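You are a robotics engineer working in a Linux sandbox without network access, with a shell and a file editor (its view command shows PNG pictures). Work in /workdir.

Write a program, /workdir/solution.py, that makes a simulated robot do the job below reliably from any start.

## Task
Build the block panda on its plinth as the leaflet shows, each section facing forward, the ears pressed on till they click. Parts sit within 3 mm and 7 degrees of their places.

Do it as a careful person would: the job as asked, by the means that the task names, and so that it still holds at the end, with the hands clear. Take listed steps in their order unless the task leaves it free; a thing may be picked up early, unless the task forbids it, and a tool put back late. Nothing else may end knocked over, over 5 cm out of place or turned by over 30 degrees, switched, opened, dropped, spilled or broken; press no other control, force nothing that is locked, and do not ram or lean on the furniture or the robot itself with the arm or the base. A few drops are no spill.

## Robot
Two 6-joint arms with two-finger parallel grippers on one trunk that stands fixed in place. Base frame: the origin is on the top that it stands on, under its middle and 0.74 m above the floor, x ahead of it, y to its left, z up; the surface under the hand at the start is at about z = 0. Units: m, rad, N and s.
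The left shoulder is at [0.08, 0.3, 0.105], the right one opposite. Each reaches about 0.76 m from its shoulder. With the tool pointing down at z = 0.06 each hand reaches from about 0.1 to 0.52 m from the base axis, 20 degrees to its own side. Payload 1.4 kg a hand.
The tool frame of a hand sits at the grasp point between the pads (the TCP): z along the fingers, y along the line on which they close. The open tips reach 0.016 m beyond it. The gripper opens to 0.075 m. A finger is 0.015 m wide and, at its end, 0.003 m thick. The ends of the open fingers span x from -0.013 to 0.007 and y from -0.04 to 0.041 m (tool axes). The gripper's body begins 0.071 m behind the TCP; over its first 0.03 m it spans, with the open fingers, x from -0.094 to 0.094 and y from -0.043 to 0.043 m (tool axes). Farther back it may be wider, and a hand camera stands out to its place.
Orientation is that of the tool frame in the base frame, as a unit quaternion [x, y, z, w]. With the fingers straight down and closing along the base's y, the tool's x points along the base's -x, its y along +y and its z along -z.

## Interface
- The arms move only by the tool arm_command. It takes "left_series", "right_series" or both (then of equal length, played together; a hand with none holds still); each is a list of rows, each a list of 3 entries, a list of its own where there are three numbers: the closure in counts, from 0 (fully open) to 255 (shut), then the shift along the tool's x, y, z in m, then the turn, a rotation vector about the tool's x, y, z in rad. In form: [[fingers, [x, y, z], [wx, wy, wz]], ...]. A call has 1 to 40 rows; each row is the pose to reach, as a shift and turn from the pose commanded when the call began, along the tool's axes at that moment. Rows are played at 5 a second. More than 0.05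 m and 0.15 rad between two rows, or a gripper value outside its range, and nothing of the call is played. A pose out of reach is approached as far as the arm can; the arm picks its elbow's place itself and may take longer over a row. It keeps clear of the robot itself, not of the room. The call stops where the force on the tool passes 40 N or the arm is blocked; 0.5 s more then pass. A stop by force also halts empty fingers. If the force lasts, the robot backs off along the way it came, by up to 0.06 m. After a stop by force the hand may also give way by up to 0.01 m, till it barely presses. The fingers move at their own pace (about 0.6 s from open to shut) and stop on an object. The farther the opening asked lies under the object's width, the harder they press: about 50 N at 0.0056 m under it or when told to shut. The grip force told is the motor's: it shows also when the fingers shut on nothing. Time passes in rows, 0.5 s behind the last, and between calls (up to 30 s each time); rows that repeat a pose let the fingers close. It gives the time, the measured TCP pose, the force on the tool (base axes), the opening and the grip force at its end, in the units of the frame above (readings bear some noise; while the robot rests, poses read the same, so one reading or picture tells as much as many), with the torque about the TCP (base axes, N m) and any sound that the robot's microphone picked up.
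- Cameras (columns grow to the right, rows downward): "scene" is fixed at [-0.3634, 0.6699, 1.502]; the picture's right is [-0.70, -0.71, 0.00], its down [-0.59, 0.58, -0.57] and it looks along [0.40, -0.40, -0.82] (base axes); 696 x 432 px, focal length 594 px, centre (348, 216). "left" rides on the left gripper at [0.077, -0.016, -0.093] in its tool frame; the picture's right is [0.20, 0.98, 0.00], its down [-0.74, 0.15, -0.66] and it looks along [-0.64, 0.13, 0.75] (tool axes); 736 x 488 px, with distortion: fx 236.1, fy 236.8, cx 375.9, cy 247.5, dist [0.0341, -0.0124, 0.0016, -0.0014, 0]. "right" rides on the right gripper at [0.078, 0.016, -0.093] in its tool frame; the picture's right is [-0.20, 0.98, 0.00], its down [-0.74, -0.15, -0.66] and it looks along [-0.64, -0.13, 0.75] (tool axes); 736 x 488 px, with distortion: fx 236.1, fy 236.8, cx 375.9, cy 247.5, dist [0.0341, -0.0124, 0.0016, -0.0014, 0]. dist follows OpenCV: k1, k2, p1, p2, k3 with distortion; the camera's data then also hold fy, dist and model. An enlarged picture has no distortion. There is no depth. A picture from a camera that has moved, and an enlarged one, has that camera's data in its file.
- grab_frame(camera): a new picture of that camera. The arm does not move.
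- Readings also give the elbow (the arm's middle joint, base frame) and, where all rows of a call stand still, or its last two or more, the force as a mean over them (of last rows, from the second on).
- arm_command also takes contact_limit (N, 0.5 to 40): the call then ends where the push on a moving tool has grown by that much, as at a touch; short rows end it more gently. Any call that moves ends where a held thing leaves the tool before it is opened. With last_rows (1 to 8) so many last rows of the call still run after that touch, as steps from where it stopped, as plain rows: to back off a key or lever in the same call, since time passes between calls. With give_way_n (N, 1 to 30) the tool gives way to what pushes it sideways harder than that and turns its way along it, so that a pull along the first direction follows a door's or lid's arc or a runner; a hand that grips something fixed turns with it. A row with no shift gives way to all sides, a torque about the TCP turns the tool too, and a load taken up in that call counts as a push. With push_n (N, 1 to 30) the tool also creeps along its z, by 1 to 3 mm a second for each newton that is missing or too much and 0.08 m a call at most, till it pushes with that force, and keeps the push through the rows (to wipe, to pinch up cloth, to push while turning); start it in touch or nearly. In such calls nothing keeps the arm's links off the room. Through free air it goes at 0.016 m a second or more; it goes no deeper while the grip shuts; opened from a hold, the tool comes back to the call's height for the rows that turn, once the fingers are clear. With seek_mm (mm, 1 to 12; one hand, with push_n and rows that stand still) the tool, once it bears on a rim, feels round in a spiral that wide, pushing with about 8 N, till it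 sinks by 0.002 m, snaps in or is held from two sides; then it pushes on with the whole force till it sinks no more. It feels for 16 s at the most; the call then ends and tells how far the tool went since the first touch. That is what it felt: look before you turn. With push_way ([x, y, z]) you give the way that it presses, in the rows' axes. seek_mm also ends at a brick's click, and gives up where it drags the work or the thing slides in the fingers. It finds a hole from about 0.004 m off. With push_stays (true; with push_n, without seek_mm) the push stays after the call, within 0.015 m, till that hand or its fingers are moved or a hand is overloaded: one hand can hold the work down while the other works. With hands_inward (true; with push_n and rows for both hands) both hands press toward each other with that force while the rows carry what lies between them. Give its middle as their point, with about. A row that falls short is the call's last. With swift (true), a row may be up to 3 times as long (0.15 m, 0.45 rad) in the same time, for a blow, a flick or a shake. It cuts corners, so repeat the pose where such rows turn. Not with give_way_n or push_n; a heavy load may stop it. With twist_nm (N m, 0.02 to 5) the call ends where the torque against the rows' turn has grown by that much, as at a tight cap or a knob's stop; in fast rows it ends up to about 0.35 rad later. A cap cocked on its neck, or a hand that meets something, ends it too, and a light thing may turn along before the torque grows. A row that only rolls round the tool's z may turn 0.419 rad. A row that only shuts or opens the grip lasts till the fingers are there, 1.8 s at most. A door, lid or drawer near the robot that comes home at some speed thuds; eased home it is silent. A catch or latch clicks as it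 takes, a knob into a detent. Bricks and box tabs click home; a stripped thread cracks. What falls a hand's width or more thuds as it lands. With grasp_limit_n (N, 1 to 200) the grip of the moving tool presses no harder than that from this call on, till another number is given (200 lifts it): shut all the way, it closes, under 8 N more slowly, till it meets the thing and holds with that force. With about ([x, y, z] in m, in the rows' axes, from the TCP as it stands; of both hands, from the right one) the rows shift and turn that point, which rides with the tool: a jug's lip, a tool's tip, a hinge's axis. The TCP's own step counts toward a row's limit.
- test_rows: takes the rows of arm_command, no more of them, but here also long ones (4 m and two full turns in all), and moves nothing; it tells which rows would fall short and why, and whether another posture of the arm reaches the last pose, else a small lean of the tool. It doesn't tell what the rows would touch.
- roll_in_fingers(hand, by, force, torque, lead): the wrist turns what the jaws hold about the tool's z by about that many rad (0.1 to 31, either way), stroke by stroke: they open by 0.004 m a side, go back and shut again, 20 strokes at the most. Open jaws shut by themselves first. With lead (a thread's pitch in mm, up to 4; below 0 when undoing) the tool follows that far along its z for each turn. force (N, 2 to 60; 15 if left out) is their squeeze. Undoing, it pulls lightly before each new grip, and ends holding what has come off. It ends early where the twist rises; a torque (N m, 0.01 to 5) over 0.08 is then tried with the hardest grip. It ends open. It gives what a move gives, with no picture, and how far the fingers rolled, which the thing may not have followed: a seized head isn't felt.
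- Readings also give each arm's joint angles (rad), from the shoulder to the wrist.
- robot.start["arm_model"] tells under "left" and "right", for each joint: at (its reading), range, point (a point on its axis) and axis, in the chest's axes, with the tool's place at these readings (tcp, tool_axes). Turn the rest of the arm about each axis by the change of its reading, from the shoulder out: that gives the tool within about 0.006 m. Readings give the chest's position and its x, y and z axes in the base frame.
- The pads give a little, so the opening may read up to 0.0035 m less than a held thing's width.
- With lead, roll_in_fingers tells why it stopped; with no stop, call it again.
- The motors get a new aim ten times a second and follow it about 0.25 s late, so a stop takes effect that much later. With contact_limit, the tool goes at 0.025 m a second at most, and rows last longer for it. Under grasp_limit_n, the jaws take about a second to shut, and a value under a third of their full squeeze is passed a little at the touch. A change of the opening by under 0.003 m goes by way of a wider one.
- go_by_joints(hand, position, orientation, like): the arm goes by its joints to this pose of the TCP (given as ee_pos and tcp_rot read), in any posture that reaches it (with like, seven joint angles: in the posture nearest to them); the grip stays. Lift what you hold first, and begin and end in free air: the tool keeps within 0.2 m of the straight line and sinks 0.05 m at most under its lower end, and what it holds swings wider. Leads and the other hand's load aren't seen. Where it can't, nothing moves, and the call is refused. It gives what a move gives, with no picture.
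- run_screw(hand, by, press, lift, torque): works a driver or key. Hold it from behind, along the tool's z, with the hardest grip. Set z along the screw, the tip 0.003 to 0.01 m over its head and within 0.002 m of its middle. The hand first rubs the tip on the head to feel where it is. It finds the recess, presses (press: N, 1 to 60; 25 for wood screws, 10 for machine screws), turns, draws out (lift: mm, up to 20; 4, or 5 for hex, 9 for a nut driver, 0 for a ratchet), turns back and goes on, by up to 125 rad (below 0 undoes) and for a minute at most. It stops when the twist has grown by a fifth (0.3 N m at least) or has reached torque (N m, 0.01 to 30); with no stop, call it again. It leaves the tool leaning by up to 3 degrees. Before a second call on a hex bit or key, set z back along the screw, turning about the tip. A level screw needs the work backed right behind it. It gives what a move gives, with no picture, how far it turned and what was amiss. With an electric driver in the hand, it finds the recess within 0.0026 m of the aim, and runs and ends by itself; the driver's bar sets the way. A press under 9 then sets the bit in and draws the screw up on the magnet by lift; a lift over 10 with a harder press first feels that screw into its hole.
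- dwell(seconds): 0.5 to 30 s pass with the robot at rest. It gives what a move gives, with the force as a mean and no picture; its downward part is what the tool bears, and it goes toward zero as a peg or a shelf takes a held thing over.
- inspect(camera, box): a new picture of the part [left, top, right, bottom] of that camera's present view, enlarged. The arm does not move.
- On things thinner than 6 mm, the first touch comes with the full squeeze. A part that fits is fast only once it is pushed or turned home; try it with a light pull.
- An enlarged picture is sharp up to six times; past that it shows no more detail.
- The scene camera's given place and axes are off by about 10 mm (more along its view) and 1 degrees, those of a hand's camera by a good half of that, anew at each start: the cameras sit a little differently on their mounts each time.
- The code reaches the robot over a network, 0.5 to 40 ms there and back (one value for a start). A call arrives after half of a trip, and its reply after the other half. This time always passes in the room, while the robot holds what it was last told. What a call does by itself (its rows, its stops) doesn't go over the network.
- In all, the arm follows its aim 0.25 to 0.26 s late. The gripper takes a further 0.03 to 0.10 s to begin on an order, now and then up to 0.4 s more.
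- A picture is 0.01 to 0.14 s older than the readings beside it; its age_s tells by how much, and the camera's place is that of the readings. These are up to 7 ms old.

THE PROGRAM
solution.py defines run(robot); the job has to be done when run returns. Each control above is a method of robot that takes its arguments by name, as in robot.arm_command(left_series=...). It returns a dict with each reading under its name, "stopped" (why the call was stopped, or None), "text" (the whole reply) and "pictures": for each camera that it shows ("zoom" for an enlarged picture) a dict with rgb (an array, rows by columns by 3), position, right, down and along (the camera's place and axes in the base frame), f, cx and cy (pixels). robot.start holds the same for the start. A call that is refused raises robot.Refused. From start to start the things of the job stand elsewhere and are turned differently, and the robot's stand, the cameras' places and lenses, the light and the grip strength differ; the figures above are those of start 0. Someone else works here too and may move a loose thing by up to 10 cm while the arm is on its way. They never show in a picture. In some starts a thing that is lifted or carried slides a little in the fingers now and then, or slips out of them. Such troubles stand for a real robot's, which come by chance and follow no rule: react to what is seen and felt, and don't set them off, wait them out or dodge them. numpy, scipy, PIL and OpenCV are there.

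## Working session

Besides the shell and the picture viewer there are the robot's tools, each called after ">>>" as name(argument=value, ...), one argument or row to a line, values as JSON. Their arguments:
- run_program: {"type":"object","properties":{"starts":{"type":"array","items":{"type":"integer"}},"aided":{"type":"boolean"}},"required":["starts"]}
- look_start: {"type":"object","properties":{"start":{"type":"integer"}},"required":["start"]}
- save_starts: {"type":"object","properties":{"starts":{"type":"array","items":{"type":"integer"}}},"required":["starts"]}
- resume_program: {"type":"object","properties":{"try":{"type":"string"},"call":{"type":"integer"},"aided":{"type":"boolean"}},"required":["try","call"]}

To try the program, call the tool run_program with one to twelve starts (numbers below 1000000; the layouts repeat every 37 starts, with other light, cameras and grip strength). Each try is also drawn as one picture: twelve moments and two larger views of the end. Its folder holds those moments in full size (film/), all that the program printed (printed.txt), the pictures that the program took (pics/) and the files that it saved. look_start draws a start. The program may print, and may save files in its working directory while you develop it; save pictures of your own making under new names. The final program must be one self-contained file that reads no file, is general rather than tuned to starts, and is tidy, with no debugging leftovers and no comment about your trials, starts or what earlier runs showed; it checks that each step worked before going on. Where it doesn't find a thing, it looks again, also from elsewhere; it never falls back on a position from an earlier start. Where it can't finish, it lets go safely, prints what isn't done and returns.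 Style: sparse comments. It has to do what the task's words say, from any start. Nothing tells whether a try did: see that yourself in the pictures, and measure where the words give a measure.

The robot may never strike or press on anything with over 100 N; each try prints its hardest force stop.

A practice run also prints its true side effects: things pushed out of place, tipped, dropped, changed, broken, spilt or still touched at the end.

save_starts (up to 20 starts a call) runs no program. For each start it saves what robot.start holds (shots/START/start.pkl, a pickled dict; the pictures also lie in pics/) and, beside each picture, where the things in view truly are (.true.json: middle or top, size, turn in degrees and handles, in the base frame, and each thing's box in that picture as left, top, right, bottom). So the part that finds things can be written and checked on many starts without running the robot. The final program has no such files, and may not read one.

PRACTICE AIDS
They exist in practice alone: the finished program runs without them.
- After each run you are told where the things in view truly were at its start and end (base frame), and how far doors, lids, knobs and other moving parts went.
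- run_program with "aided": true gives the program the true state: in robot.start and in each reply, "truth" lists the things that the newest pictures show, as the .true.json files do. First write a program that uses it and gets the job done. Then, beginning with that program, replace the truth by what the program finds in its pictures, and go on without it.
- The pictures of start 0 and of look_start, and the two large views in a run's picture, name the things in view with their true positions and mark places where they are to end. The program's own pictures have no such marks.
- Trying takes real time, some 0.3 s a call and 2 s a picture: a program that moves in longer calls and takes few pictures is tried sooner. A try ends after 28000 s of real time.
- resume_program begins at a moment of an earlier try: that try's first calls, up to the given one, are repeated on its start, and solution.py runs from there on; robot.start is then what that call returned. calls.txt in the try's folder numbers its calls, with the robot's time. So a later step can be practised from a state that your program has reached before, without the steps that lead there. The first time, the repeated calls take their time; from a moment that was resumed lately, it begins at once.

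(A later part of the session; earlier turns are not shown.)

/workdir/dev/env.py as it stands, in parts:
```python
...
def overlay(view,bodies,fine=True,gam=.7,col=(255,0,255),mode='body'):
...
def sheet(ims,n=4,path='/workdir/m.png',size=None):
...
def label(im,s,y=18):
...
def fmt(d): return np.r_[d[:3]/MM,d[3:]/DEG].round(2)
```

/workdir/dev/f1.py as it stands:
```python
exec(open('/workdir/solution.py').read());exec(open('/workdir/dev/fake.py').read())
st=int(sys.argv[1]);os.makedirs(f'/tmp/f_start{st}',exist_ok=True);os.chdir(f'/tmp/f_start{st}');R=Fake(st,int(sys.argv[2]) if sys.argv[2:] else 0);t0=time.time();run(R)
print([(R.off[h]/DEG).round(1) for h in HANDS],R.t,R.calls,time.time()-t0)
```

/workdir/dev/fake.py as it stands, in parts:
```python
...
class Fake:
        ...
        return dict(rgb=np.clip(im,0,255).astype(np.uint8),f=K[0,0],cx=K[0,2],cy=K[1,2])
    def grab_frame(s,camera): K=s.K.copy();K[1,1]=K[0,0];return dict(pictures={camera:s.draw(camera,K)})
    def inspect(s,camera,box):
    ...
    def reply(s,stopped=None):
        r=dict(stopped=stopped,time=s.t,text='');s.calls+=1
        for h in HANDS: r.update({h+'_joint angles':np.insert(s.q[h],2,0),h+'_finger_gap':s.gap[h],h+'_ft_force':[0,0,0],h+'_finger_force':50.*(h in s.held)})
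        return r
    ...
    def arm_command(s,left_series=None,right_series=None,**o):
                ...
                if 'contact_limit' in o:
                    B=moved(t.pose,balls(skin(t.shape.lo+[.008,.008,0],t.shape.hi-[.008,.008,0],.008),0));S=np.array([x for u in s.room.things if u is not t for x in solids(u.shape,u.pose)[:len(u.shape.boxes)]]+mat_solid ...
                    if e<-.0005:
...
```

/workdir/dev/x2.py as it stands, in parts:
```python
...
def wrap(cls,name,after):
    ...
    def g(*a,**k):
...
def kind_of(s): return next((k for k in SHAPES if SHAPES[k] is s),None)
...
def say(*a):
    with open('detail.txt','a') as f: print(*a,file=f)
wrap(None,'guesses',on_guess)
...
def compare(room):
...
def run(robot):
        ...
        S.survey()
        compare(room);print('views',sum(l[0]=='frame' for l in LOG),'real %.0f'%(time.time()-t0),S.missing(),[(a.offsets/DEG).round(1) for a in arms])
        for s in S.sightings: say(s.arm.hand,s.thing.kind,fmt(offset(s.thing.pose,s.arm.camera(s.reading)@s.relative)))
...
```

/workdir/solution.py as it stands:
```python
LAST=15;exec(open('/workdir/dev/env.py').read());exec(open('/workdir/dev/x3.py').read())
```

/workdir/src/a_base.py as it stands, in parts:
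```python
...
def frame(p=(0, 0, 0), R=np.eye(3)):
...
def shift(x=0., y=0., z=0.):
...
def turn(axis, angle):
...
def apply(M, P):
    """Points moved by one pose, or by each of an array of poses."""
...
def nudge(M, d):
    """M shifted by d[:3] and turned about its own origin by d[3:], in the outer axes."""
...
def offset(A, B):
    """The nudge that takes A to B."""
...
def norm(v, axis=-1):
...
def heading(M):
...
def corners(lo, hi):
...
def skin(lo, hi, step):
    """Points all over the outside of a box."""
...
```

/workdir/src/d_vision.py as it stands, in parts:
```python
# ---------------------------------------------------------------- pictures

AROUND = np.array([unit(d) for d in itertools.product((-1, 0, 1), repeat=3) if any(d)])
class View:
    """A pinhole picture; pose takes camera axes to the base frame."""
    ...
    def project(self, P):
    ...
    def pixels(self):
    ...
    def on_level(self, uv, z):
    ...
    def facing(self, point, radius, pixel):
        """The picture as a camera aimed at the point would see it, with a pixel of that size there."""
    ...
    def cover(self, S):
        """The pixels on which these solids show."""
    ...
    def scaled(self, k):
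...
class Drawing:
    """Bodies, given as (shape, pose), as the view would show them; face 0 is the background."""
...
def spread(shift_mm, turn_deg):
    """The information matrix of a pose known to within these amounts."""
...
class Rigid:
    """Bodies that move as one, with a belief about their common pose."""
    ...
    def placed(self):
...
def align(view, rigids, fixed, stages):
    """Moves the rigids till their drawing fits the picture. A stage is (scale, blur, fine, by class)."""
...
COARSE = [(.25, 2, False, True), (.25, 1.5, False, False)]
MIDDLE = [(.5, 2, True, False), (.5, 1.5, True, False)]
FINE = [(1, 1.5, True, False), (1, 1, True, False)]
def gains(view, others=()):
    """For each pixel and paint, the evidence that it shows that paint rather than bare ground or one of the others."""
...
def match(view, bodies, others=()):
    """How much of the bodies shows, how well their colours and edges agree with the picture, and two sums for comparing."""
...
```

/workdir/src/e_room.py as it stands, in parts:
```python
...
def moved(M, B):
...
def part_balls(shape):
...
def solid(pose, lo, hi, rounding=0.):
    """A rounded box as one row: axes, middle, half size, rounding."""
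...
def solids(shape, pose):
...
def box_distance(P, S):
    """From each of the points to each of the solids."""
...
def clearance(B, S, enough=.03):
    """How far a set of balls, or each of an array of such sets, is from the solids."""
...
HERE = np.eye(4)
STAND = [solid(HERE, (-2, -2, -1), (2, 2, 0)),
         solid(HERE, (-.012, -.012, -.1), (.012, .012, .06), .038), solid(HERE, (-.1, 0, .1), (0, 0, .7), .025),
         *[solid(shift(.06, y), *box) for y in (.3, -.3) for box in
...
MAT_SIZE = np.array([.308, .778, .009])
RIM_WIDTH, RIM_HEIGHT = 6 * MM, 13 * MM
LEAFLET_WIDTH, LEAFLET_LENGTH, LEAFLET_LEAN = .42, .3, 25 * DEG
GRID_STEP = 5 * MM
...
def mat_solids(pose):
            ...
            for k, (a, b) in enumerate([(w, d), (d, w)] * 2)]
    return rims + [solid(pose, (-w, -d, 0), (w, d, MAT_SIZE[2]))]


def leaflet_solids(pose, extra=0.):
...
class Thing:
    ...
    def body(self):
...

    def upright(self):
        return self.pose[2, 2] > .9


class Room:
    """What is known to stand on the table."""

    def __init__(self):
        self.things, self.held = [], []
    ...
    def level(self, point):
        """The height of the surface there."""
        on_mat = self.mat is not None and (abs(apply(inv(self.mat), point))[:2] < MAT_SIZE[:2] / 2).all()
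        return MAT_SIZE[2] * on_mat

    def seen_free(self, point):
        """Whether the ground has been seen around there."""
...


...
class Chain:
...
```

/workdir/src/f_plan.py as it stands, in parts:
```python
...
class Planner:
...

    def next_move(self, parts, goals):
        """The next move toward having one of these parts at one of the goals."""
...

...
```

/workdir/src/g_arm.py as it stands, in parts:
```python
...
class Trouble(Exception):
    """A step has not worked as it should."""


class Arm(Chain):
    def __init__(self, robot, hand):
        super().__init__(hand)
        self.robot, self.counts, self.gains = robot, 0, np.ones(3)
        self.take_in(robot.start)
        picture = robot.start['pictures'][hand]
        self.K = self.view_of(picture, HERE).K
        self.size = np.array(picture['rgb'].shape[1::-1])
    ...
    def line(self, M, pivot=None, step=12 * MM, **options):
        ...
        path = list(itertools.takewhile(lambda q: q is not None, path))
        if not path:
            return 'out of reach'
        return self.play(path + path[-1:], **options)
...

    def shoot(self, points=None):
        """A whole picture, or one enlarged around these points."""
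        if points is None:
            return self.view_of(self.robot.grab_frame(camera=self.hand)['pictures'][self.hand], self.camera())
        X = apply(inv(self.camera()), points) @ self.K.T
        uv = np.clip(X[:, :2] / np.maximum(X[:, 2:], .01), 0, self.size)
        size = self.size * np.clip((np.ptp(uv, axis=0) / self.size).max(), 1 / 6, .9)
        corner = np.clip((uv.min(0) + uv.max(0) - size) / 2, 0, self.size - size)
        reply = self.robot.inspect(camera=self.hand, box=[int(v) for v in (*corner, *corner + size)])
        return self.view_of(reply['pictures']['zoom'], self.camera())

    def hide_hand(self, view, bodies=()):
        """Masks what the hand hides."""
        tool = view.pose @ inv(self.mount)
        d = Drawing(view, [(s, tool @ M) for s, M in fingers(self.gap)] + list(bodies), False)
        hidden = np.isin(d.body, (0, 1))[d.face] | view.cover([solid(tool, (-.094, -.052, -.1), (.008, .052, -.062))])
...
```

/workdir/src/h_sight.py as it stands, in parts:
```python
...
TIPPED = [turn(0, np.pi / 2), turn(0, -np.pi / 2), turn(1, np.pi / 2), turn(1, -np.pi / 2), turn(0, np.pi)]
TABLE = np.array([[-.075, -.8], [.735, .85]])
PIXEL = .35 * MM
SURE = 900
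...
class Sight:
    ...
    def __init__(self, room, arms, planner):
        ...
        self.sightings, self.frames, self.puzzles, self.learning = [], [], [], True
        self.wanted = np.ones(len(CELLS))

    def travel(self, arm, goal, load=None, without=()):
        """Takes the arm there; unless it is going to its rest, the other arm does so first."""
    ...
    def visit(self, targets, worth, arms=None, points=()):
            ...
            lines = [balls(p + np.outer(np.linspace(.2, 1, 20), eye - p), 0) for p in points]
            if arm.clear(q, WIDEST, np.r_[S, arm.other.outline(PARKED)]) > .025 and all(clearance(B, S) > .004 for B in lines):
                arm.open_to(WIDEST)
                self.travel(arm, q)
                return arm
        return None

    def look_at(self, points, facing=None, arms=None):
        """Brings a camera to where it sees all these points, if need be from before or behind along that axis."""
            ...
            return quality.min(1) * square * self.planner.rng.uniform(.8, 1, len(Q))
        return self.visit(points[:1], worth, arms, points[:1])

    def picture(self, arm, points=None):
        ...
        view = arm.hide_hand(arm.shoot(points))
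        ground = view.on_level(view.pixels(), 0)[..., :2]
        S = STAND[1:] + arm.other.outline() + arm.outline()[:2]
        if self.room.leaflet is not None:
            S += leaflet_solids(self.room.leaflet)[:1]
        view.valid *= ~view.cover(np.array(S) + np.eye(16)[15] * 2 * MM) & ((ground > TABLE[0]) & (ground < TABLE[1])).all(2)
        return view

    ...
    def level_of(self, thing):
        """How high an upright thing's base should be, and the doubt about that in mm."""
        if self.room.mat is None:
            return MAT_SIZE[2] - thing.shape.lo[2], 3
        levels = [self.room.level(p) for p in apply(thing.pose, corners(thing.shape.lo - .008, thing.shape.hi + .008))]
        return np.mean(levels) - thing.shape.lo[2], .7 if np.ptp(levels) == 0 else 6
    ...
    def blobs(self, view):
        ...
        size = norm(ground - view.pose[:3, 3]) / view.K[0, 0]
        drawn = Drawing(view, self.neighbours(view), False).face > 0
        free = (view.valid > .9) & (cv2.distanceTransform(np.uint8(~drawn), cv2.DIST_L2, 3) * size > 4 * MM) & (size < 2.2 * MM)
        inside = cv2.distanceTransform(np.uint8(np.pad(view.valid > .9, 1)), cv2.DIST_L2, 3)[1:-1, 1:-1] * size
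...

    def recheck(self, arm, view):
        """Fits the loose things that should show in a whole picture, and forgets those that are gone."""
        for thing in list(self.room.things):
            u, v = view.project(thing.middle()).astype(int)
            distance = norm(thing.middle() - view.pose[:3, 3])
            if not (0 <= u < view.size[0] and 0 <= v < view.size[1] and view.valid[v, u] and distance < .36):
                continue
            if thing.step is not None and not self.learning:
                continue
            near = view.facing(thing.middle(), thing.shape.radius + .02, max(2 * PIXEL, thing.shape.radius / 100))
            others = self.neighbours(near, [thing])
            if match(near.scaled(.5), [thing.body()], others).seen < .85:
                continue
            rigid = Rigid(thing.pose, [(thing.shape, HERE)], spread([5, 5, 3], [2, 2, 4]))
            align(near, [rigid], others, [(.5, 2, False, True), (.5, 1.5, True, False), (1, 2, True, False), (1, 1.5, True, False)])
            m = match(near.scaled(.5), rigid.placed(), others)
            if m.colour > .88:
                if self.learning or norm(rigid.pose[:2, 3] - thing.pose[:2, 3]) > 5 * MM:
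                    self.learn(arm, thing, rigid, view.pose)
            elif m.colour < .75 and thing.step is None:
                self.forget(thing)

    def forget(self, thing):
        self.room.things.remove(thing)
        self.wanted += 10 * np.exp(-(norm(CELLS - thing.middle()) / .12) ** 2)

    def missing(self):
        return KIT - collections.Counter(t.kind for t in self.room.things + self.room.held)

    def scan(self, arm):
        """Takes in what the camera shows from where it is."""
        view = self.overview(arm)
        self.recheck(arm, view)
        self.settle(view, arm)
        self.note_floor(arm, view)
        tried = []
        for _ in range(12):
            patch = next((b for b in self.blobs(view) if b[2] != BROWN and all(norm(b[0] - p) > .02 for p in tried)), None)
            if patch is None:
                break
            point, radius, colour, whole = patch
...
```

View /workdir/m.png

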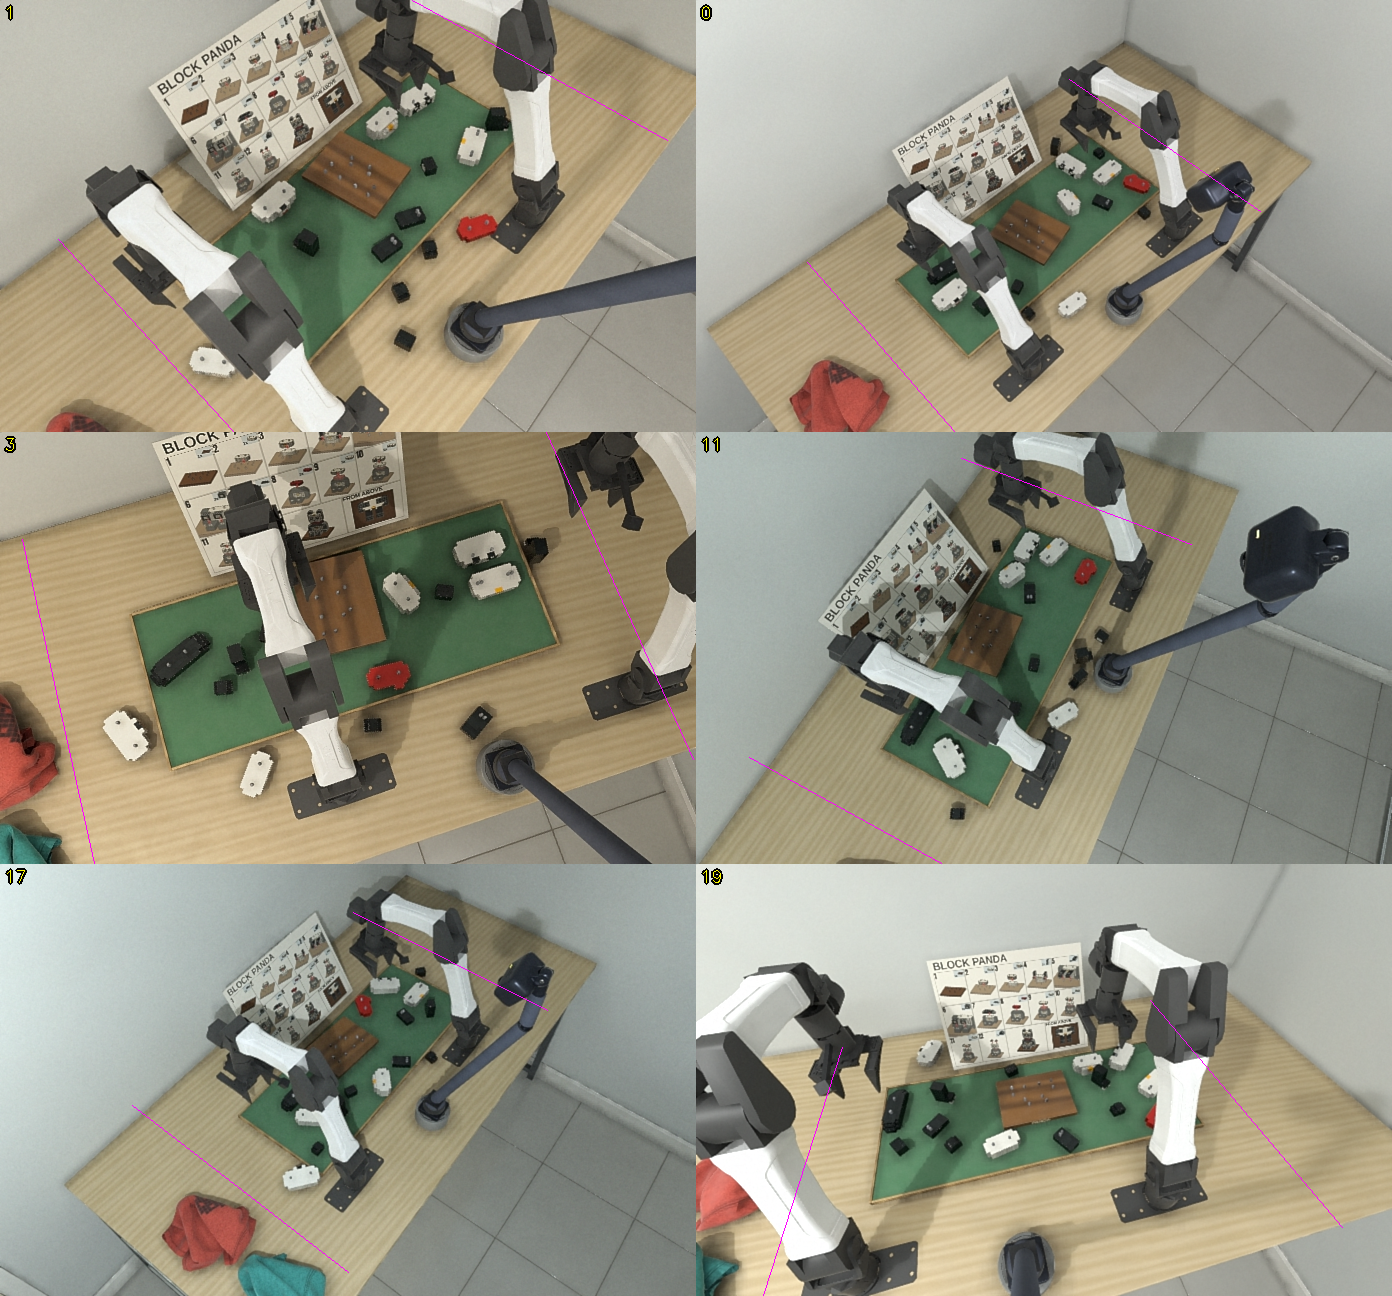

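```bash
cd /workdir; cp -r src /tmp/src_old; python - <<'E'
import re
def sub(f,a,b):
    s=open(f).read();assert s.count(a)==1,(f,a,s.count(a));open(f,'w').write(s.replace(a,b))
# room
f='src/e_room.py'
sub(f,"""    return rims + [solid(pose, (-w, -d, 0), (w, d, MAT_SIZE[2]))]""",
"""    return rims + [solid(pose, (-w, -d, 0), (w, d, MAT_SIZE[2])), solid(pose, (MAT_TO_WALL, -2, 0), (1, 2, 2))]""")
sub(f,"RIM_WIDTH, RIM_HEIGHT = 6 * MM, 13 * MM\n","RIM_WIDTH, RIM_HEIGHT, MAT_TO_WALL = 6 * MM, 13 * MM, .41\n")
sub(f,"""        \"\"\"The height of the surface there.\"\"\"
        on_mat""","""        \"\"\"The height of the surface there.\"\"\"
        if self.plinth in self.things and (abs(apply(inv(self.plinth.pose), point))[:2] < PLINTH_SIZE[:2] / 2).all():
            return MAT_SIZE[2] + PLINTH_SIZE[2]
        on_mat""")
sub(f,"""    def seen_free(self, point):""","""    def built(self):
        return {t.step: t for t in self.things if t.step is not None}

    def loose(self, kind=None):
        return [t for t in self.things if t.step is None and kind in (None, t.kind)]

    def place(self, n):
        return self.plinth.pose @ STEPS[n].place

    def move_stack(self, motion):
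        for thing in self.built().values():
            thing.pose = motion @ thing.pose

    def seen_free(self, point):""")
sub(f,"""    def upright(self):
        return self.pose[2, 2] > .9
""","""    def upright(self):
        return self.pose[2, 2] > .9

    def overlaps(self, other):
        inner = skin(self.shape.lo + 5 * MM, self.shape.hi - 5 * MM, .008)
        inner = inner[box_distance(inner, np.array(solids(self.shape, HERE))).min(0) < -4 * MM]
        return clearance(balls(apply(self.pose, inner), 0), np.array(solids(*other.body()))) < -2 * MM
""")
# arm
f='src/g_arm.py'
sub(f,"""        if not path:
            return 'out of reach'""","""        if not path or norm(d[:3]) > .15:
            return 'out of reach'""")
s=open(f).read();a=s.index("    def shoot(self");b=s.index("    def hide_hand")
s=s[:a]+'''    def shoot(self, points=None):
        """A whole picture, or one enlarged around these points."""
        if points is None:
            return self.view_of(self.robot.grab_frame(camera=self.hand)['pictures'][self.hand], self.camera())
        X = apply(inv(self.camera()), points) @ self.K.T
        uv = np.clip(X[:, :2] / np.maximum(X[:, 2:], .01), 0, self.size)
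        return self.enlarge((uv.min(0) + uv.max(0)) / 2, np.clip((np.ptp(uv, axis=0) / self.size).max(), 1 / 6, .9))

    def enlarge(self, middle, share):
        size = self.size * share
        corner = np.clip(middle - size / 2, 0, self.size - size)
        reply = self.robot.inspect(camera=self.hand, box=[int(v) for v in (*corner, *corner + size)])
        return self.view_of(reply['pictures']['zoom'], self.camera())

'''+s[b:];open(f,'w').write(s)
# vision
f='src/d_vision.py'
sub(f,"""MIDDLE = [(.5, 2""","""ROUGH = [(.25, 2, False, False), (.25, 1.5, False, False)]
MIDDLE = [(.5, 2""")
open(f,'a').write('''

def apart(A, B):
    d = offset(A, B)
    return norm(d[:3]) + .03 * norm(d[3:])


def level_starts(*reaches):
    return [np.r_[np.cos(a), np.sin(a), 0, 0, 0, 0] * reach for reach in reaches for a in np.arange(6) * np.pi / 3]


def refit(view, rigid, others, starts, good=.22):
    """Aligns the rigid from where it is and, unless a rougher start agrees, from further starts; tells how well it fits."""
    fits = []
    for d, stages in [(np.zeros(6), MIDDLE), *[(d, ROUGH + MIDDLE) for d in [np.zeros(6), *starts]]]:
        trial = Rigid(rigid.pose, rigid.bodies, rigid.belief)
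        trial.pose = nudge(rigid.pose, d)
        align(view, [trial], others, stages)
        if not any(apart(trial.pose, pose) < .7 * MM for *_, pose, _ in fits):
            m, way = match(view.scaled(.5), trial.placed(), others), offset(rigid.pose, trial.pose)
            fits.append((m.misfit + 30 * np.sqrt(way @ rigid.belief @ way), m, trial.pose, trial.seen))
        if stages is not MIDDLE and len(fits) == 1 and fits[0][1].edges > good:
            break
    _, m, rigid.pose, rigid.seen = min(fits, key=lambda f: f[0])
    return m
''')
# sight
f='src/h_sight.py'
sub(f,"TABLE = np.array([[-.075, -.8], [.735, .85]])\n","")
sub(f,"""        self.wanted = np.ones(len(CELLS))

    def travel""","""        self.wanted, self.breadth = np.ones(len(CELLS)), .56

    def in_zone(self, points):
        \"\"\"Whether the points lie over the part of the table that is searched.\"\"\"
        x, y = np.moveaxis(points[..., :2] - ([.345, .05] if self.room.mat is None else self.room.mat[:2, 3]), -1, 0)
        return (points[..., 0] > -.075) & (x < MAT_TO_WALL - .025) & (abs(y) < self.breadth)

    def travel""")
sub(f,"""            if arm.clear(q, WIDEST, np.r_[S, arm.other.outline(PARKED)]) > .025 and all(clearance(B, S) > .004 for B in lines):
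                arm.open_to(WIDEST)
                self.travel(arm, q)
                return arm""","""            if (self.in_zone(arm.tool(q)[:3, 3]) and arm.clear(q, WIDEST, np.r_[S, arm.other.outline(PARKED)]) > .025
                    and all(clearance(B, S) > .004 for B in lines)):
                arm.open_to(WIDEST)
                self.travel(arm, q)
                return arm""")
sub(f,"""        ground = view.on_level(view.pixels(), 0)[..., :2]
        S = STAND[1:] + arm.other.outline() + arm.outline()[:2]
        if self.room.leaflet is not None:
            S += leaflet_solids(self.room.leaflet)[:1]
        view.valid *= ~view.cover(np.array(S) + np.eye(16)[15] * 2 * MM) & ((ground > TABLE[0]) & (ground < TABLE[1])).all(2)
        return view""","""        S = STAND[1:] + arm.other.outline() + arm.outline()[:2]
        if self.room.leaflet is not None:
            S += leaflet_solids(self.room.leaflet)
        view.valid *= ~view.cover(np.array(S) + np.eye(16)[15] * 2 * MM) & self.in_zone(view.on_level(view.pixels(), 0))
        return view""")
sub(f,"""        if self.room.mat is None:
            return MAT_SIZE[2] - thing.shape.lo[2], 3
""","""        if self.room.mat is None or thing is self.room.plinth:
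            return MAT_SIZE[2] - thing.shape.lo[2], 3 if self.room.mat is None else .7
""")
sub(f,"""        drawn = Drawing(view, self.neighbours(view), False).face > 0
        free =""","""        d = Drawing(view, self.neighbours(view), False)
        drawn = ~np.isin(d.colour[d.group], (OTHER,) if self.learning else (OTHER, BROWN))[d.face]
        free =""")
s=open(f).read();a=s.index("    def recheck(self")
s=s[:a]+'''    def recheck(self, arm, view):
        """Fits the loose things that should show in a whole picture, and forgets those that are gone."""
        for thing in list(self.room.things if self.learning else self.room.loose()):
            u, v = view.project(thing.middle()).astype(int)
            distance = norm(thing.middle() - view.pose[:3, 3])
            if not (0 <= u < view.size[0] and 0 <= v < view.size[1] and view.valid[v, u] and distance < .36):
                continue
            near = view.facing(thing.middle(), thing.shape.radius + .02, max(2 * PIXEL, thing.shape.radius / 100))
            others = self.neighbours(near, [thing])
            if match(near.scaled(.5), [thing.body()], others).seen < .85:
                continue
            rigid = Rigid(thing.pose, [(thing.shape, HERE)], spread([5, 5, 3], [2, 2, 4]))
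            align(near, [rigid], others, [(.5, 2, False, True), (.5, 1.5, True, False), (1, 2, True, False), (1, 1.5, True, False)])
            m = match(near.scaled(.5), rigid.placed(), others)
            if m.colour > .8 and m.edges > .2:
                if self.learning or apart(rigid.pose, thing.pose) > 6 * MM:
                    self.learn(arm, thing, rigid, view.pose)
            elif m.colour < .8 and m.edges < .2 and thing.step is None:
                self.forget(thing)

    def forget(self, thing):
        self.room.things.remove(thing)
        self.suspect(thing.middle())

    def suspect(self, point):
        """Has the search begin around there."""
        self.wanted += 10 * np.exp(-(norm(CELLS - point * [1, 1, 0]) / .12) ** 2)
        self.puzzles = [p for p in self.puzzles if norm((p - point)[:2]) > .15]

    def missing(self):
        return KIT - collections.Counter(t.kind for t in self.room.things + self.room.held)

    def admit(self, arm, guess, lead):
        """Enters a part into the room, in the stead of any that was thought to lie there."""
        thing = Thing(guess.kind, guess.rigid.pose)
        thing.lead = lead
        self.room.things = [t for t in self.room.things if t.step is not None or not thing.overlaps(t)] + [thing]
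        self.learn(arm, thing, guess.rigid, arm.camera())
        return thing

    def scan(self, arm):
        """Takes in what the camera shows from where it is."""
        view = self.overview(arm)
        self.recheck(arm, view)
        self.settle(view, arm)
        self.note_floor(arm, view)
        tried = []
        for _ in range(12):
            patch = next((b for b in self.blobs(view) if b[2] != BROWN and all(norm(b[0] - p) > .02 for p in tried)), None)
            if patch is None:
                break
            point, radius, colour, whole = patch
            tried.append(point)
            failures = sum(norm(p - point) < .04 for p in self.puzzles)
            kinds = [k for k in KINDS_OF[colour] if KIT[k] > sum(t.kind == k for t in self.room.built().values())]
            if not kinds or failures > 2 and not set(kinds) & set(self.missing()):
                continue
            best, lead = self.identify(arm, point, radius, kinds) if whole else (None, 0)
            if best and best.match.seen > .8 and best.match.edges > .25:
                self.admit(arm, best, lead)
                self.settle(view, arm)
            else:
                hopeless = whole and (not best or best.match.edges < .1)
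                self.wanted += (norm(CELLS - point * [1, 1, 0]) < .03) * (.5 if hopeless else 3) / (1 + failures) ** 3
                self.puzzles.append(point)

    def second_look(self, thing):
        """Looks at a doubtful part from its front or back."""
        thing.looks += 1
        arm = self.look_at(np.r_[[thing.middle()], around(thing.middle(), thing.shape.radius * .7)], thing.pose[:3, 1])
        if arm:
            colour = next(c for c in KINDS_OF if thing.kind in KINDS_OF[c])
            best, lead = self.identify(arm, thing.middle(), thing.shape.radius, KINDS_OF[colour], [thing])
            if not best or best.match.edges < .12:
                self.forget(thing)
            elif best.match.seen > .8 and best.match.edges > .25:
                same = alike(best, Guess(0, thing.kind, thing, None))
                if same or lead > thing.lead / 2:
                    self.room.things.remove(thing)
                    self.admit(arm, best, lead + thing.lead * same).looks = thing.looks
            self.scan(arm)

    def search(self, enough, views=40):
        """Looks around till that holds and no part is in doubt; tells whether it holds."""
        for n in range(views):
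            count = collections.Counter(t.kind for t in self.room.things)
            doubtful = [t for t in self.room.loose() if t.looks < 3 and (t.lead < SURE or count[t.kind] > KIT[t.kind])]
            if doubtful and (enough() or sum(count.values()) >= len(STEPS)):
                self.second_look(min(doubtful, key=lambda t: (t.looks, t.lead)))
            elif enough():
                return True
            else:
                if n % 20 == 19:
                    self.breadth = min(self.breadth + .1, .76)
                    self.wanted += self.likelihood()
                self.explore(self.wanted)
        return enough()

    def likelihood(self):
        """How likely a part is in each cell of the table."""
        away = abs(CELLS - self.room.mat[:3, 3] + [.045, 0, 0])
        behind = (abs(apply(inv(self.room.leaflet), CELLS)[:, :2] - [.2, 0]) < [.2, LEAFLET_WIDTH / 2]).all(1)
        return np.exp(-(away[:, 0] / .36) ** 4 - (away[:, 1] / self.breadth) ** 6) * ~behind + 1e-4

    def explore(self, wanted, arms=None):
        """Takes the view that shows the most of what is wanted."""
        wanted = wanted * self.in_zone(CELLS)
        targets = self.planner.rng.choice(CELLS, 500, p=wanted / wanted.sum())
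        arm = self.visit(targets, lambda arm, Q: self.quality(arm, Q, targets)[0].mean(1), arms)
        if arm:
            self.scan(arm)

    def survey(self):
        self.get_bearings()
        self.wanted = self.likelihood()
        for arm in np.repeat(self.arms[::-1], 3):
            self.explore(self.wanted * (1.1 + SIDE[arm.hand] * np.tanh(CELLS[:, 1] / .1)), [arm])
        self.search(lambda: not self.missing())
        self.find_furniture()
        self.settle()
        self.learning, self.frames = False, []

    def fit_stack(self, view, pivot, belief, others, starts):
        """Fits the plinth with all that is built on it, and moves it in the room if it is found."""
        built = self.room.built().values()
        stack = Rigid(pivot, [(t.shape, inv(pivot) @ t.pose) for t in built], belief)
        m = refit(view, stack, others + self.neighbours(view, built), starts, .18)
        way = offset(pivot, stack.pose)
        if m.edges < .11 or way @ belief @ way > 64:
            raise Lost('the plinth is not where it was')
        self.room.move_stack(stack.pose @ inv(pivot))
        return m

    def find_stack(self):
        """Looks at the plinth from some way off, and searches for it if it has been moved."""
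        plinth = self.room.plinth
        for n in range(6):
            spot = plinth.middle() + self.planner.rng.uniform(-.08, .08, 3) * [1, 1, 0] * (n > 1)
            arm = self.look_at(np.r_[[spot + [0, 0, .2]], spot + AROUND * [.06, .06, 0]][::-1][:-1 if n else None])
            if not arm:
                continue
            view = self.picture(arm)
            small, old = view.scaled(.5), plinth.pose
            gain = gains(small)
            moved_to = max((slid(small, gain, plinth.shape, old @ turn(2, a), .12) for a in np.arange(-40, 41, 4) * DEG),
                           key=lambda s: s[0])[1]
            for pose in (old, moved_to):
                self.room.move_stack(pose @ inv(plinth.pose))
                try:
                    if self.fit_stack(view, pose, spread([8, 8, 3], [1, 1, 4]), [], level_starts(8 * MM)).edges > .18:
                        return self.scan(arm)
                except Lost:
                    pass
            self.room.move_stack(old @ inv(plinth.pose))
        raise Trouble('the plinth is not to be seen')
'''
s=s.replace("""            arm = self.look_at(np.r_[[spot + [0, 0, .2]], spot + AROUND * [.06, .06, 0]][::-1][:-1 if n else None])
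""","""            arm = self.look_at(spot + AROUND * [.06, .06, 0], open_view=False)
""").replace("def look_at(self, points, facing=None, arms=None):","def look_at(self, points, facing=None, arms=None, open_view=True):").replace("return self.visit(points[:1], worth, arms, points[:1])","return self.visit(points[:1], worth, arms, points[:open_view])")
s=s.replace("""arm = self.look_at(spot + AROUND * [.06, .06, 0], open_view=False)""","""arm = self.look_at(np.r_[[spot], spot + AROUND * [.06, .06, 0]], open_view=False)""")
open(f,'w').write(s)
sub('src/g_arm.py','''    """A step has not worked as it should."""
''','''    """A step has not worked as it should."""


class Moved(Trouble):
    """Loose parts are not where the plan took them to be."""


class Lost(Trouble):
    """The plinth is not where it was."""
''')
E
cat > src/i_job.py <<'E'
# ---------------------------------------------------------------- building

OVER_PEGS = PEG_HEIGHT + 3.5 * MM
LENIENT = CARES[-1]


def in_axes(M, belief):
    """A belief given in the axes of M, in the base's axes."""
    R = np.kron(np.eye(2), M[:3, :3])
    return R @ belief @ R.T


def misplaced(shape, pose, goal):
    """How far the part's underside is from its place: to the side, and above it."""
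    feet = corners(shape.lo, shape.hi)[::2] * [.7, .7, 1]
    d = apply(inv(goal) @ pose, feet) - feet
    return norm(d[:, :2]).max(), d[:, 2].max()


class Load:
    """A part between the fingers; grip is its pose in the tool's frame."""

    def __init__(self, arm, thing, grip, play):
        self.arm, self.thing, self.grip, self.play, self.width = arm, thing, grip, play, arm.gap

    def pose(self):
        return self.arm.tool() @ self.grip

    def tool_for(self, pose):
        return pose @ inv(self.grip)

    def balls(self):
        return moved(self.grip, part_balls(self.thing.shape))

    def holds(self):
        return holds_of([inv(self.grip)], self.width)

    def gone(self):
        return self.arm.gap < self.width - 10 * MM

    def rigid(self):
        return Rigid(self.pose(), [(self.thing.shape, HERE)], in_axes(self.arm.tool(), spread([1, .15, 1], [.15, 1.5, .15])))

    def fit(self, view, rigid, others):
        """Finds the part in the fingers, in which it may have slid or swung."""
        pad = self.arm.tool() @ frame(PAD)
        slips = [offset(rigid.pose, pad @ shift(x * MM, 0, z * MM) @ turn(1, a * DEG) @ inv(pad) @ rigid.pose)
                 for x, z, a in [(0, 6, 0), (0, 12, 0), (0, -6, 0), (6, 0, 0), (-6, 0, 0), (0, 0, 14), (0, 0, -14)]]
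        m = refit(view, rigid, others, slips)
        self.grip = inv(self.arm.tool()) @ rigid.pose
        return m


class Job:
    def __init__(self, robot):
        self.room = Room()
        self.arms = [Arm(robot, hand) for hand in HANDS]
        self.arms[0].other, self.arms[1].other = self.arms[::-1]
        self.planner = Planner(self.room, self.arms)
        self.sight = Sight(self.room, self.arms, self.planner)
        self.load = None

    def close_view(self, arm, body, held=()):
        """An enlarged picture of that body."""
        points = apply(body[1], body[0].corners)
        middle = (points.min(0) + points.max(0)) / 2
        view = arm.hide_hand(arm.shoot((points[:, None] + .012 * AROUND).reshape(-1, 3)), held)
        return view.facing(middle, 1.1 * norm(points - middle).max() + .012, PIXEL)

    def check_hold(self):
        if self.load and self.load.gone():
            raise Trouble(f'the {self.load.thing.kind} has slipped out of the fingers')

    def hover(self, arm, tool, tolerance, tries=3, pivot=None):
        """Goes to a near pose in free air, and makes up for what the soft joints fall short."""
        for _ in range(tries):
            stopped = arm.line(tool, pivot, contact_limit=20)
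            self.check_hold()
            left = offset(arm.tool(), tool)
            if stopped and norm(left[:3]) > 6 * MM:
                raise Trouble(f'the {arm.hand} hand was stopped')
            if stopped or norm(left[:2]) < tolerance:
                break

    def rise(self, arm, height):
        arm.line(shift(z=height) @ arm.tool())
        self.check_hold()

    def locate(self, arm, thing):
        """Finds a loose part as this hand sees it from close by."""
        view = self.close_view(arm, thing.body())
        others = self.sight.neighbours(view, [thing])
        rigid = Rigid(thing.pose, [(thing.shape, HERE)], spread([6, 6, 4], [2, 2, 6]))
        m = refit(view, rigid, others, level_starts(6 * MM))
        if m.edges < .18 or m.colour < .6:
            self.sight.forget(thing)
            raise Moved(f'the {thing.kind} is not where it was')
        align(view, [rigid], others, FINE)
        thing.pose = rigid.pose

    def approach(self, plan):
        """Brings the open hand over the part, and makes sure that all lies as it did."""
        thing, arm = plan.thing, plan.arm
        tool = thing.pose @ plan.hold['pose']
        arm.open_to(plan.hold['width'] + 2 * plan.care.play)
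        self.sight.travel(arm, arm.solve(shift(z=rise_above(thing.shape, thing.pose, tool)) @ tool)[0])
        before = {t: t.pose for t in self.room.things}
        self.sight.scan(arm)
        if thing in self.room.things:
            self.locate(arm, thing)
        if set(before) != set(self.room.things) or any(apart(t.pose, pose) > 12 * MM for t, pose in before.items()):
            raise Moved('a part has been moved')

    def take(self, plan):
        self.approach(plan)
        thing, arm, width = plan.thing, plan.arm, plan.hold['width']
        tool = thing.pose @ plan.hold['pose']
        self.hover(arm, shift(z=rise_above(thing.shape, thing.pose, tool) - 9 * MM) @ tool, .4 * plan.care.play)
        stops = 0
        for _ in range(3):
            stops += bool(arm.line(tool, step=6 * MM, contact_limit=14))
            left = offset(arm.tool(), tool)
            if stops > 1 or abs(left[2]) < 1.5 * MM and norm(left[:2]) < 2 * MM:
                break
        if norm(left[:3]) > 4 * MM:
            raise Trouble(f'the fingers do not get round the {thing.kind}')
        grip = inv(arm.tool()) @ thing.pose
        arm.set_fingers(0)
        if not width - 9 * MM - 12 * MM * plan.care.askew < arm.gap < width + 6 * MM:
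            arm.set_fingers(width + 2 * plan.care.play)
            raise Trouble(f'the {thing.kind} is not between the fingers')
        self.load = load = Load(arm, thing, grip, plan.care.play)
        self.room.things.remove(thing)
        self.room.held.append(thing)
        self.rise(arm, 30 * MM)
        rigid = Rigid(load.pose(), [(thing.shape, HERE)], spread(4, 8))
        view = self.close_view(arm, rigid.placed()[0], rigid.placed())
        others = self.sight.neighbours(view)
        if load.fit(view, rigid, others).edges < .15:
            raise Trouble(f'the {thing.kind} does not lie in the fingers as it should')
        align(view, [rigid], others, FINE)
        load.grip = inv(arm.tool()) @ rigid.pose

    def carry(self, pose):
        """Takes the part to that pose in free air."""
        load = self.load
        q = load.arm.solve(load.tool_for(pose))[0]
        if q is None:
            raise Trouble(f'the {load.arm.hand} arm does not reach with the {load.thing.kind}')
        self.sight.travel(load.arm, q, load.balls())
        self.check_hold()

    def can_set(self, pose):
        """Whether the part, as it now lies in the fingers, can be set down at that pose."""
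        load = self.load
        return self.planner.passes(load.arm, load.thing, pose, load.holds()[0], LENIENT)

    def see_stack(self, arm, thing, n, first=False):
        """Fits the part and the stack in one picture; gives the part's pose and its place as this hand sees them."""
        room, load = self.room, self.load
        part = load.rigid() if load else Rigid(thing.pose, [(thing.shape, HERE)], spread(2, 2))
        view = arm.hide_hand(arm.enlarge(arm.size * [.5, 0], .74), part.placed())
        belief = spread(3, 1) if first else spread(1.2, .3)
        self.sight.fit_stack(view, room.place(n), belief, part.placed(), level_starts(*[4 * MM, 9 * MM][:1 + first]))
        built, loose = room.built(), self.sight.neighbours(view, room.built().values())
        others = [t.body() for t in built.values()] + loose
        m = load.fit(view, part, others) if load else refit(view, part, others, level_starts(4 * MM))
        if m.seen > .5 and m.edges < .08:
            raise Trouble(f'the {thing.kind} is not where it should be')
        base = built.pop(STEPS[n].base)
        own = Rigid(base.pose, [(base.shape, HERE)], spread([.4, .4, .2], [.1, .1, .4]))
        align(view, [own, part], [t.body() for t in built.values()] + loose, FINE)
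        if load:
            load.grip = inv(arm.tool()) @ part.pose
        return part.pose, own.pose @ inv(STEPS[base.step].place) @ STEPS[n].place

    def seat(self, n):
        """Lines the part up over its pegs and lowers it onto them."""
        load = self.load
        arm, thing = load.arm, load.thing
        pose, goal = self.see_stack(arm, thing, n, True)
        for _ in range(4):
            for _ in range(5):
                if not self.can_set(goal):
                    raise Trouble(f'the {thing.kind} has slid too far in the fingers')
                self.hover(arm, load.tool_for(goal @ shift(z=OVER_PEGS)), 1 * MM, 2, goal[:3, 3])
                pose, goal = self.see_stack(arm, thing, n)
                if misplaced(thing.shape, pose, goal)[0] < 1.4 * MM:
                    break
            arm.line(load.tool_for(goal @ shift(z=-3 * MM)), goal[:3, 3], 3 * MM, contact_limit=12)
            self.check_hold()
            pose, goal = self.see_stack(arm, thing, n)
            aside, height = misplaced(thing.shape, pose, goal)
            if aside < 3.5 * MM and height < (5 * MM if thing.kind == 'ear' else 2.8 * MM):
                return pose
        raise Trouble(f'the {thing.kind} does not go onto its pegs')

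    def press_home(self, arm):
        """Presses straight down; tells whether a click was heard."""
        for force in (20, 30):
            arm.play([arm.q] * 10, push_n=force, push_way=(-arm.tool()[2, :3]).tolist())
            if 'click' in arm.reply['text']:
                return True
        return False

    def put_on(self, goal, n):
        load, room = self.load, self.room
        arm, thing = load.arm, load.thing
        if abs(heading(inv(room.place(n)) @ goal)) > 1.5:
            load.grip = load.grip @ HALF_TURN
        self.carry(room.place(n) @ frame(STEPS[n].aside + [0, 0, HOVER]))
        pose = self.seat(n)
        if thing.kind == 'ear':
            self.press_home(arm)
            pose, goal = self.see_stack(arm, thing, n)
        self.let_go(pose)
        room.things.remove(thing)
        try:
            thing.pose, goal = self.see_stack(arm, thing, n)
        finally:
            room.things.append(thing)
        aside, height = misplaced(thing.shape, thing.pose, goal)
        if aside > 3 * MM or height > 2.5 * MM:
            raise Trouble(f'the {thing.kind} does not sit in its place')
        thing.step, thing.pose = n, room.place(n)

    def let_go(self, pose):
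        load, self.load = self.load, None
        arm, thing = load.arm, load.thing
        thing.pose = pose
        arm.set_fingers(arm.gap + 2 * load.play + 1.5 * MM)
        self.room.held.remove(thing)
        self.room.things.append(thing)
        self.rise(arm, rise_above(thing.shape, pose, arm.tool()))

    def put_down(self, goal=None):
        """Stands the part on the table: at the goal if that can be done, else wherever it can."""
        load = self.load
        arm, thing = load.arm, load.thing
        if goal is None or not self.can_set(goal):
            thing.pose = load.pose()
            plans = (self.planner.by_table(thing, [], care, takes={arm: load.holds()}) for care in CARES)
            plan = next(filter(None, plans), None)
            if plan is None:
                raise Trouble(f'there is no place to set the {thing.kind} down')
            goal = plan.goal
        self.carry(shift(z=HOVER) @ goal)
        self.hover(arm, load.tool_for(shift(z=10 * MM) @ goal), 2 * MM)
        arm.line(load.tool_for(shift(z=-5 * MM) @ goal), step=4 * MM, contact_limit=8)
        self.check_hold()
        self.let_go(load.pose())
        self.locate(arm, thing)

    def advance(self, n):
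        """Makes one move toward that step of the leaflet."""
        kind = STEPS[n].kind
        if not self.room.loose(kind) and not self.sight.search(lambda: self.room.loose(kind)):
            raise Trouble(f'the {kind} is not to be found')
        goal = self.room.place(n)
        plan = self.planner.next_move(self.room.loose(kind), [goal] + [goal @ HALF_TURN] * (kind in SYMMETRIC))
        if plan is None:
            raise Trouble(f'there is no way to take the {kind}')
        self.take(plan)
        if plan.final and self.can_set(plan.goal):
            self.put_on(plan.goal, n)
        else:
            self.put_down(None if plan.final else plan.goal)

    def recover(self, trouble):
        """Gets the hand free and empty, and finds out how things lie now."""
        load = self.load
        if load:
            load.arm.play([load.arm.q] * 3)
        if load and load.gone():
            self.load = None
            self.room.held.remove(load.thing)
            self.sight.suspect(load.pose()[:3, 3])
        for arm in self.arms:
            if arm.clear(arm.q, arm.gap, self.room.obstacles(), self.load and self.load.balls()) < 10 * MM:
                self.rise(arm, 30 * MM)
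        if self.load:
            self.put_down()
        if not isinstance(trouble, Moved):
            self.sight.find_stack()
        self.sight.search(lambda: not self.sight.missing(), 10)

    def build(self):
        self.sight.survey()
        trouble, count = None, collections.Counter()
        while (n := len(self.room.built())) < len(STEPS):
            count[n] += 1
            if count[n] > 14:
                raise trouble or Trouble(f'the {STEPS[n].kind} could not be put on')
            try:
                if trouble:
                    self.recover(trouble)
                trouble = None
                self.advance(n)
            except Trouble as new:
                trouble = new
                print(f'Step {n + 1}: {trouble}.')

    def park(self):
        for arm in self.arms:
            if abs(arm.q - PARKED).max() > .2:
                self.sight.travel(arm, PARKED)


def run(robot):
    job = Job(robot)
    try:
        job.build()
        print('The panda is built.')
    except Trouble as trouble:
        print(f'Not done: {trouble}.')
    job.park()
E
cat > dev/x3.py <<'E'
_run=run
exec(open('/workdir/dev/x2.py').read().split("def ru"+"n(")[0])
class Dump(list):
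    def append(s,x):
        with open('log.pks','ab') as f: pickle.dump(x,f)
        list.append(s,(x[0],))
LOG=Dump()
def pack(v): return (cv2.imencode('.jpg',np.clip(v.rgb,0,255).astype(np.uint8),[1,98,cv2.IMWRITE_JPEG_SAMPLING_FACTOR,cv2.IMWRITE_JPEG_SAMPLING_FACTOR_444])[1],v.K,v.pose.copy(),cv2.imencode('.png',np.uint8(v.valid>.5))[1])
class Counted:
    def __init__(s,r): s.r=r;s.n=0;s.start=r.start;s.Refused=r.Refused
    def __getattr__(s,k):
        def f(**a): s.n+=1;return getattr(s.r,k)(**a)
        return f
def on_play(r,dt,arm,path,**o):
    R=arm.reply;say('  play',arm.hand[0],len(path),{k:np.round(v,1).tolist() for k,v in o.items()} or '','err',fmt(offset(arm.tool(path[-1]),arm.tool())).round(1),'F',np.round(R[arm.hand+'_ft_force']),'gap %.1f'%(arm.gap/MM),'STOP '+r[:70] if r else '',{k:v for k,v in R.items() if k not in KEYS and 'allow' not in k and 'mean f' not in k} or '')
    if 'click' in R['text'] or 'thud' in R['text'] or 'push_n' in o: say('     TEXT',' | '.join(l for l in R['text'].split('\n') if not re.match(r'\s*(left_|right_|chest|time)',l)))
wrap(Arm,'play',on_play)
wrap(Job,'see_stack',lambda r,dt,job,arm,thing,n,first=False: say(' see %.1fs'%dt,thing.kind,fmt(offset(HERE,inv(r[1])@r[0])).round(1),'own',fmt(offset(job.room.place(n),r[1]))[[0,1,2,5]].round(1)))
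_refit=refit
def refit(view,rigid,others,starts,*a):
    p=rigid.pose;t=time.time();r=_refit(view,rigid,others,starts,*a)
    LOG.append(('refit',pack(view),[(kind_of(s),M) for s,M in rigid.placed()+others],len(rigid.bodies),p,rigid.pose,rigid.belief));say('  refit %d %.1fs'%(len(LOG)-1,time.time()-t),kind_of(rigid.bodies[0][0]),np.round(r[:3],2),fmt(offset(p,rigid.pose)).round(1))
    return r
wrap(Planner,'next_move',lambda p,dt,*a: say('PLAN %.1fs'%dt,p and (p.thing.kind,p.arm.hand,p.final,CARES.index(p.care),round(p.hold['width']/MM),'tilt',round(tilt_of(p.thing.pose@p.hold['pose'])/DEG),round(tilt_of(p.goal@p.hold['pose'])/DEG))))
wrap(Job,'take',lambda r,dt,job,p: say(' grip',fmt(offset(inv(p.hold['pose']),job.load.grip))))
wrap(Sight,'admit',lambda r,dt,s,arm,g,lead: say('ADMIT',g.kind,r.middle().round(3),round(min(lead,1e6)),'' if r.upright() else 'TIPPED'))
Trouble.__init__=lambda s,m: (Exception.__init__(s,m),say('TROUBLE',m))[0]
def save(job):
    r=job.room;st=dict(call=ROBOT.n,things=[(t.kind,t.pose,t.step,t.lead,t.looks) for t in r.things],room=(r.mat,r.leaflet,r.floor),arms=[(a.offsets,a.mount,a.gains,a.counts,a.K,a.size) for a in job.arms],wanted=job.sight.wanted)
    pickle.dump(st,open('state%d.pkl'%ROBOT.n,'wb'));say('STATE call',ROBOT.n,'built',len(r.built()),'t',round(job.arms[0].reply['time']),round(job.arms[1].reply['time']))
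def restore(S):
    st=pickle.load(open(RESUME,'rb'));r=S.room
    for k,p,s,l,n in st['things']:
        t=Thing(k,p);t.step,t.lead,t.looks=s,l,n;r.things.append(t)
        if k=='plinth': r.plinth=t
    r.mat,r.leaflet,r.floor=st['room'];S.wanted=st['wanted'];S.learning=False;ROBOT.n=st['call']
    for a,x in zip(S.arms,st['arms']): a.offsets,a.mount,a.gains,a.counts,a.K,a.size=x;a.take_in(a.reply)
_adv=Job.advance
def advance(job,n):
    save(job)
    if n>LAST: raise KeyError('last')
    return _adv(job,n)
Job.advance=advance
if RESUME: Sight.survey=restore
else: wrap(Sight,'survey',lambda r,dt,S: (compare(S.room),print('survey views',sum(l[0]=='frame' for l in LOG),'real %.0f'%dt)))
def run(robot):
    global KEYS,ROBOT
    open('detail.txt','w');open('log.pks','w');t0=time.time();KEYS=set(robot.start)|{'stopped'};ROBOT=Counted(robot)
    if RESUME:
        d=pickle.load(open('/workdir/shots/0/start.pkl','rb'));ROBOT.start=dict(robot.start,pictures=d['pictures'])
    try: _run(ROBOT)
    except Exception: traceback.print_exc(limit=-4,file=sys.stdout)
    print('real %.0f'%(time.time()-t0),'calls',ROBOT.n)
E
cat > dev/v3.py <<'E'
exec(open('/workdir/dev/env.py').read())
def unpack(p): return View(cv2.imdecode(p[0],1).astype(np.float32),p[1],p[2],cv2.imdecode(p[3],0).astype(np.float32))
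def load(run):
    L=[];f=open((run if run[0]=='/' else glob.glob(f'/workdir/runs/{run}*')[0])+'/log.pks','rb')
    while True:
        try: L.append(pickle.load(f))
        except EOFError: return L
if sys.argv[0].endswith('v3.py'):
  L=load(sys.argv[1]);ims=[];sz=int(sys.argv[2])
  for n in [int(a) for a in sys.argv[3:]]:
    l=L[abs(n)];v=unpack(l[1]);v.rgb*=(.6+.4*v.valid[...,None]);k=sz/v.size[0];v=v.scaled(k) 
    B=[(SHAPES[k],M) for k,M in l[2]] if l[0]=='refit' else [(SHAPES[g[1]],g[2]) for g in l[5][:1]] if l[0]=='guess' else [(SHAPES[k],M) for k,M in l[4]]
    o=overlay(v,B if n>=0 and B else [(SHAPES['ear'],shift(z=-9))],False)
    ims.append(label(cv2.resize(o,(sz,sz*o.shape[0]//o.shape[1])),f'{n}'))
  h=max(len(i) for i in ims);sheet([np.pad(i,((0,h-len(i)),(0,0),(0,0))) for i in ims],min(len(ims),max(1,1500//sz)))
E
echo "LAST=15;RESUME=None;exec(open('/workdir/dev/env.py').read());exec(open('/workdir/dev/x3.py').read())" > solution.py
sed -i "s/S=np.array(\[x for u in s.room.things if u is not t/S=np.array([x for u in s.room.things if u is not t/; s/def grab_frame(s,camera)/def grab_frame(s,camera)/" dev/fake.py
(timeout 560 python dev/f1.py 0 > /tmp/o0.txt 2>&1 & timeout 560 python dev/f1.py 1 > /tmp/o1.txt 2>&1; wait); tail -n 12 /tmp/o0.txt /tmp/o1.txt | cut -c1-220
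```

```text
==> /tmp/o0.txt <==
Step 9: the plinth is not to be seen.
Step 9: the plinth is not to be seen.
Step 9: the plinth is not to be seen.
Step 9: the plinth is not to be seen.
Step 9: the plinth is not to be seen.
Step 9: the plinth is not to be seen.
Step 9: the plinth is not to be seen.
Step 9: the plinth is not to be seen.
Step 9: the plinth is not to be seen.
Not done: the plinth is not to be seen.
real 142 calls 254
[array([ 0.3, -0.3,  1.3,  0.2, -1.1,  0.7]), array([ 2.6,  1.9, -1.4, -2.5, -1.2,  0.1])] 294.5999999999937 254 142.2666745185852

==> /tmp/o1.txt <==
  File "/workdir/src/a_base.py", line 61, in offset
    return np.r_[B[:3, 3] - A[:3, 3], rotvec(B[:3, :3] @ A[:3, :3].T)]
                                      ~~~~~~^^^^^^^^^^^^^^^^^^^^^^^^^
  File "/workdir/src/a_base.py", line 22, in rotvec
    return Rotation.from_matrix(R[:3, :3]).as_rotvec()
           ~~~~~~~~~~~~~~~~~~~~^^^^^^^^^^^
  File "scipy/spatial/transform/_rotation.pyx", line 1143, in scipy.spatial.transform._rotation.Rotation.from_matrix
ValueError: Non-positive determinant (left-handed or null coordinate frame) in rotation matrix 0: [[ 0.  0. -0.]
 [ 0.  0. -0.]
 [-0. -0.  0.]].
real 122 calls 224
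[array([ 0.3, -0.3,  1.3,  0.2, -1.1,  0.7]), array([ 2.6,  1.9, -1.4, -2.5, -1.2,  0.1])] 234.79999999999646 224 122.46939611434937
```

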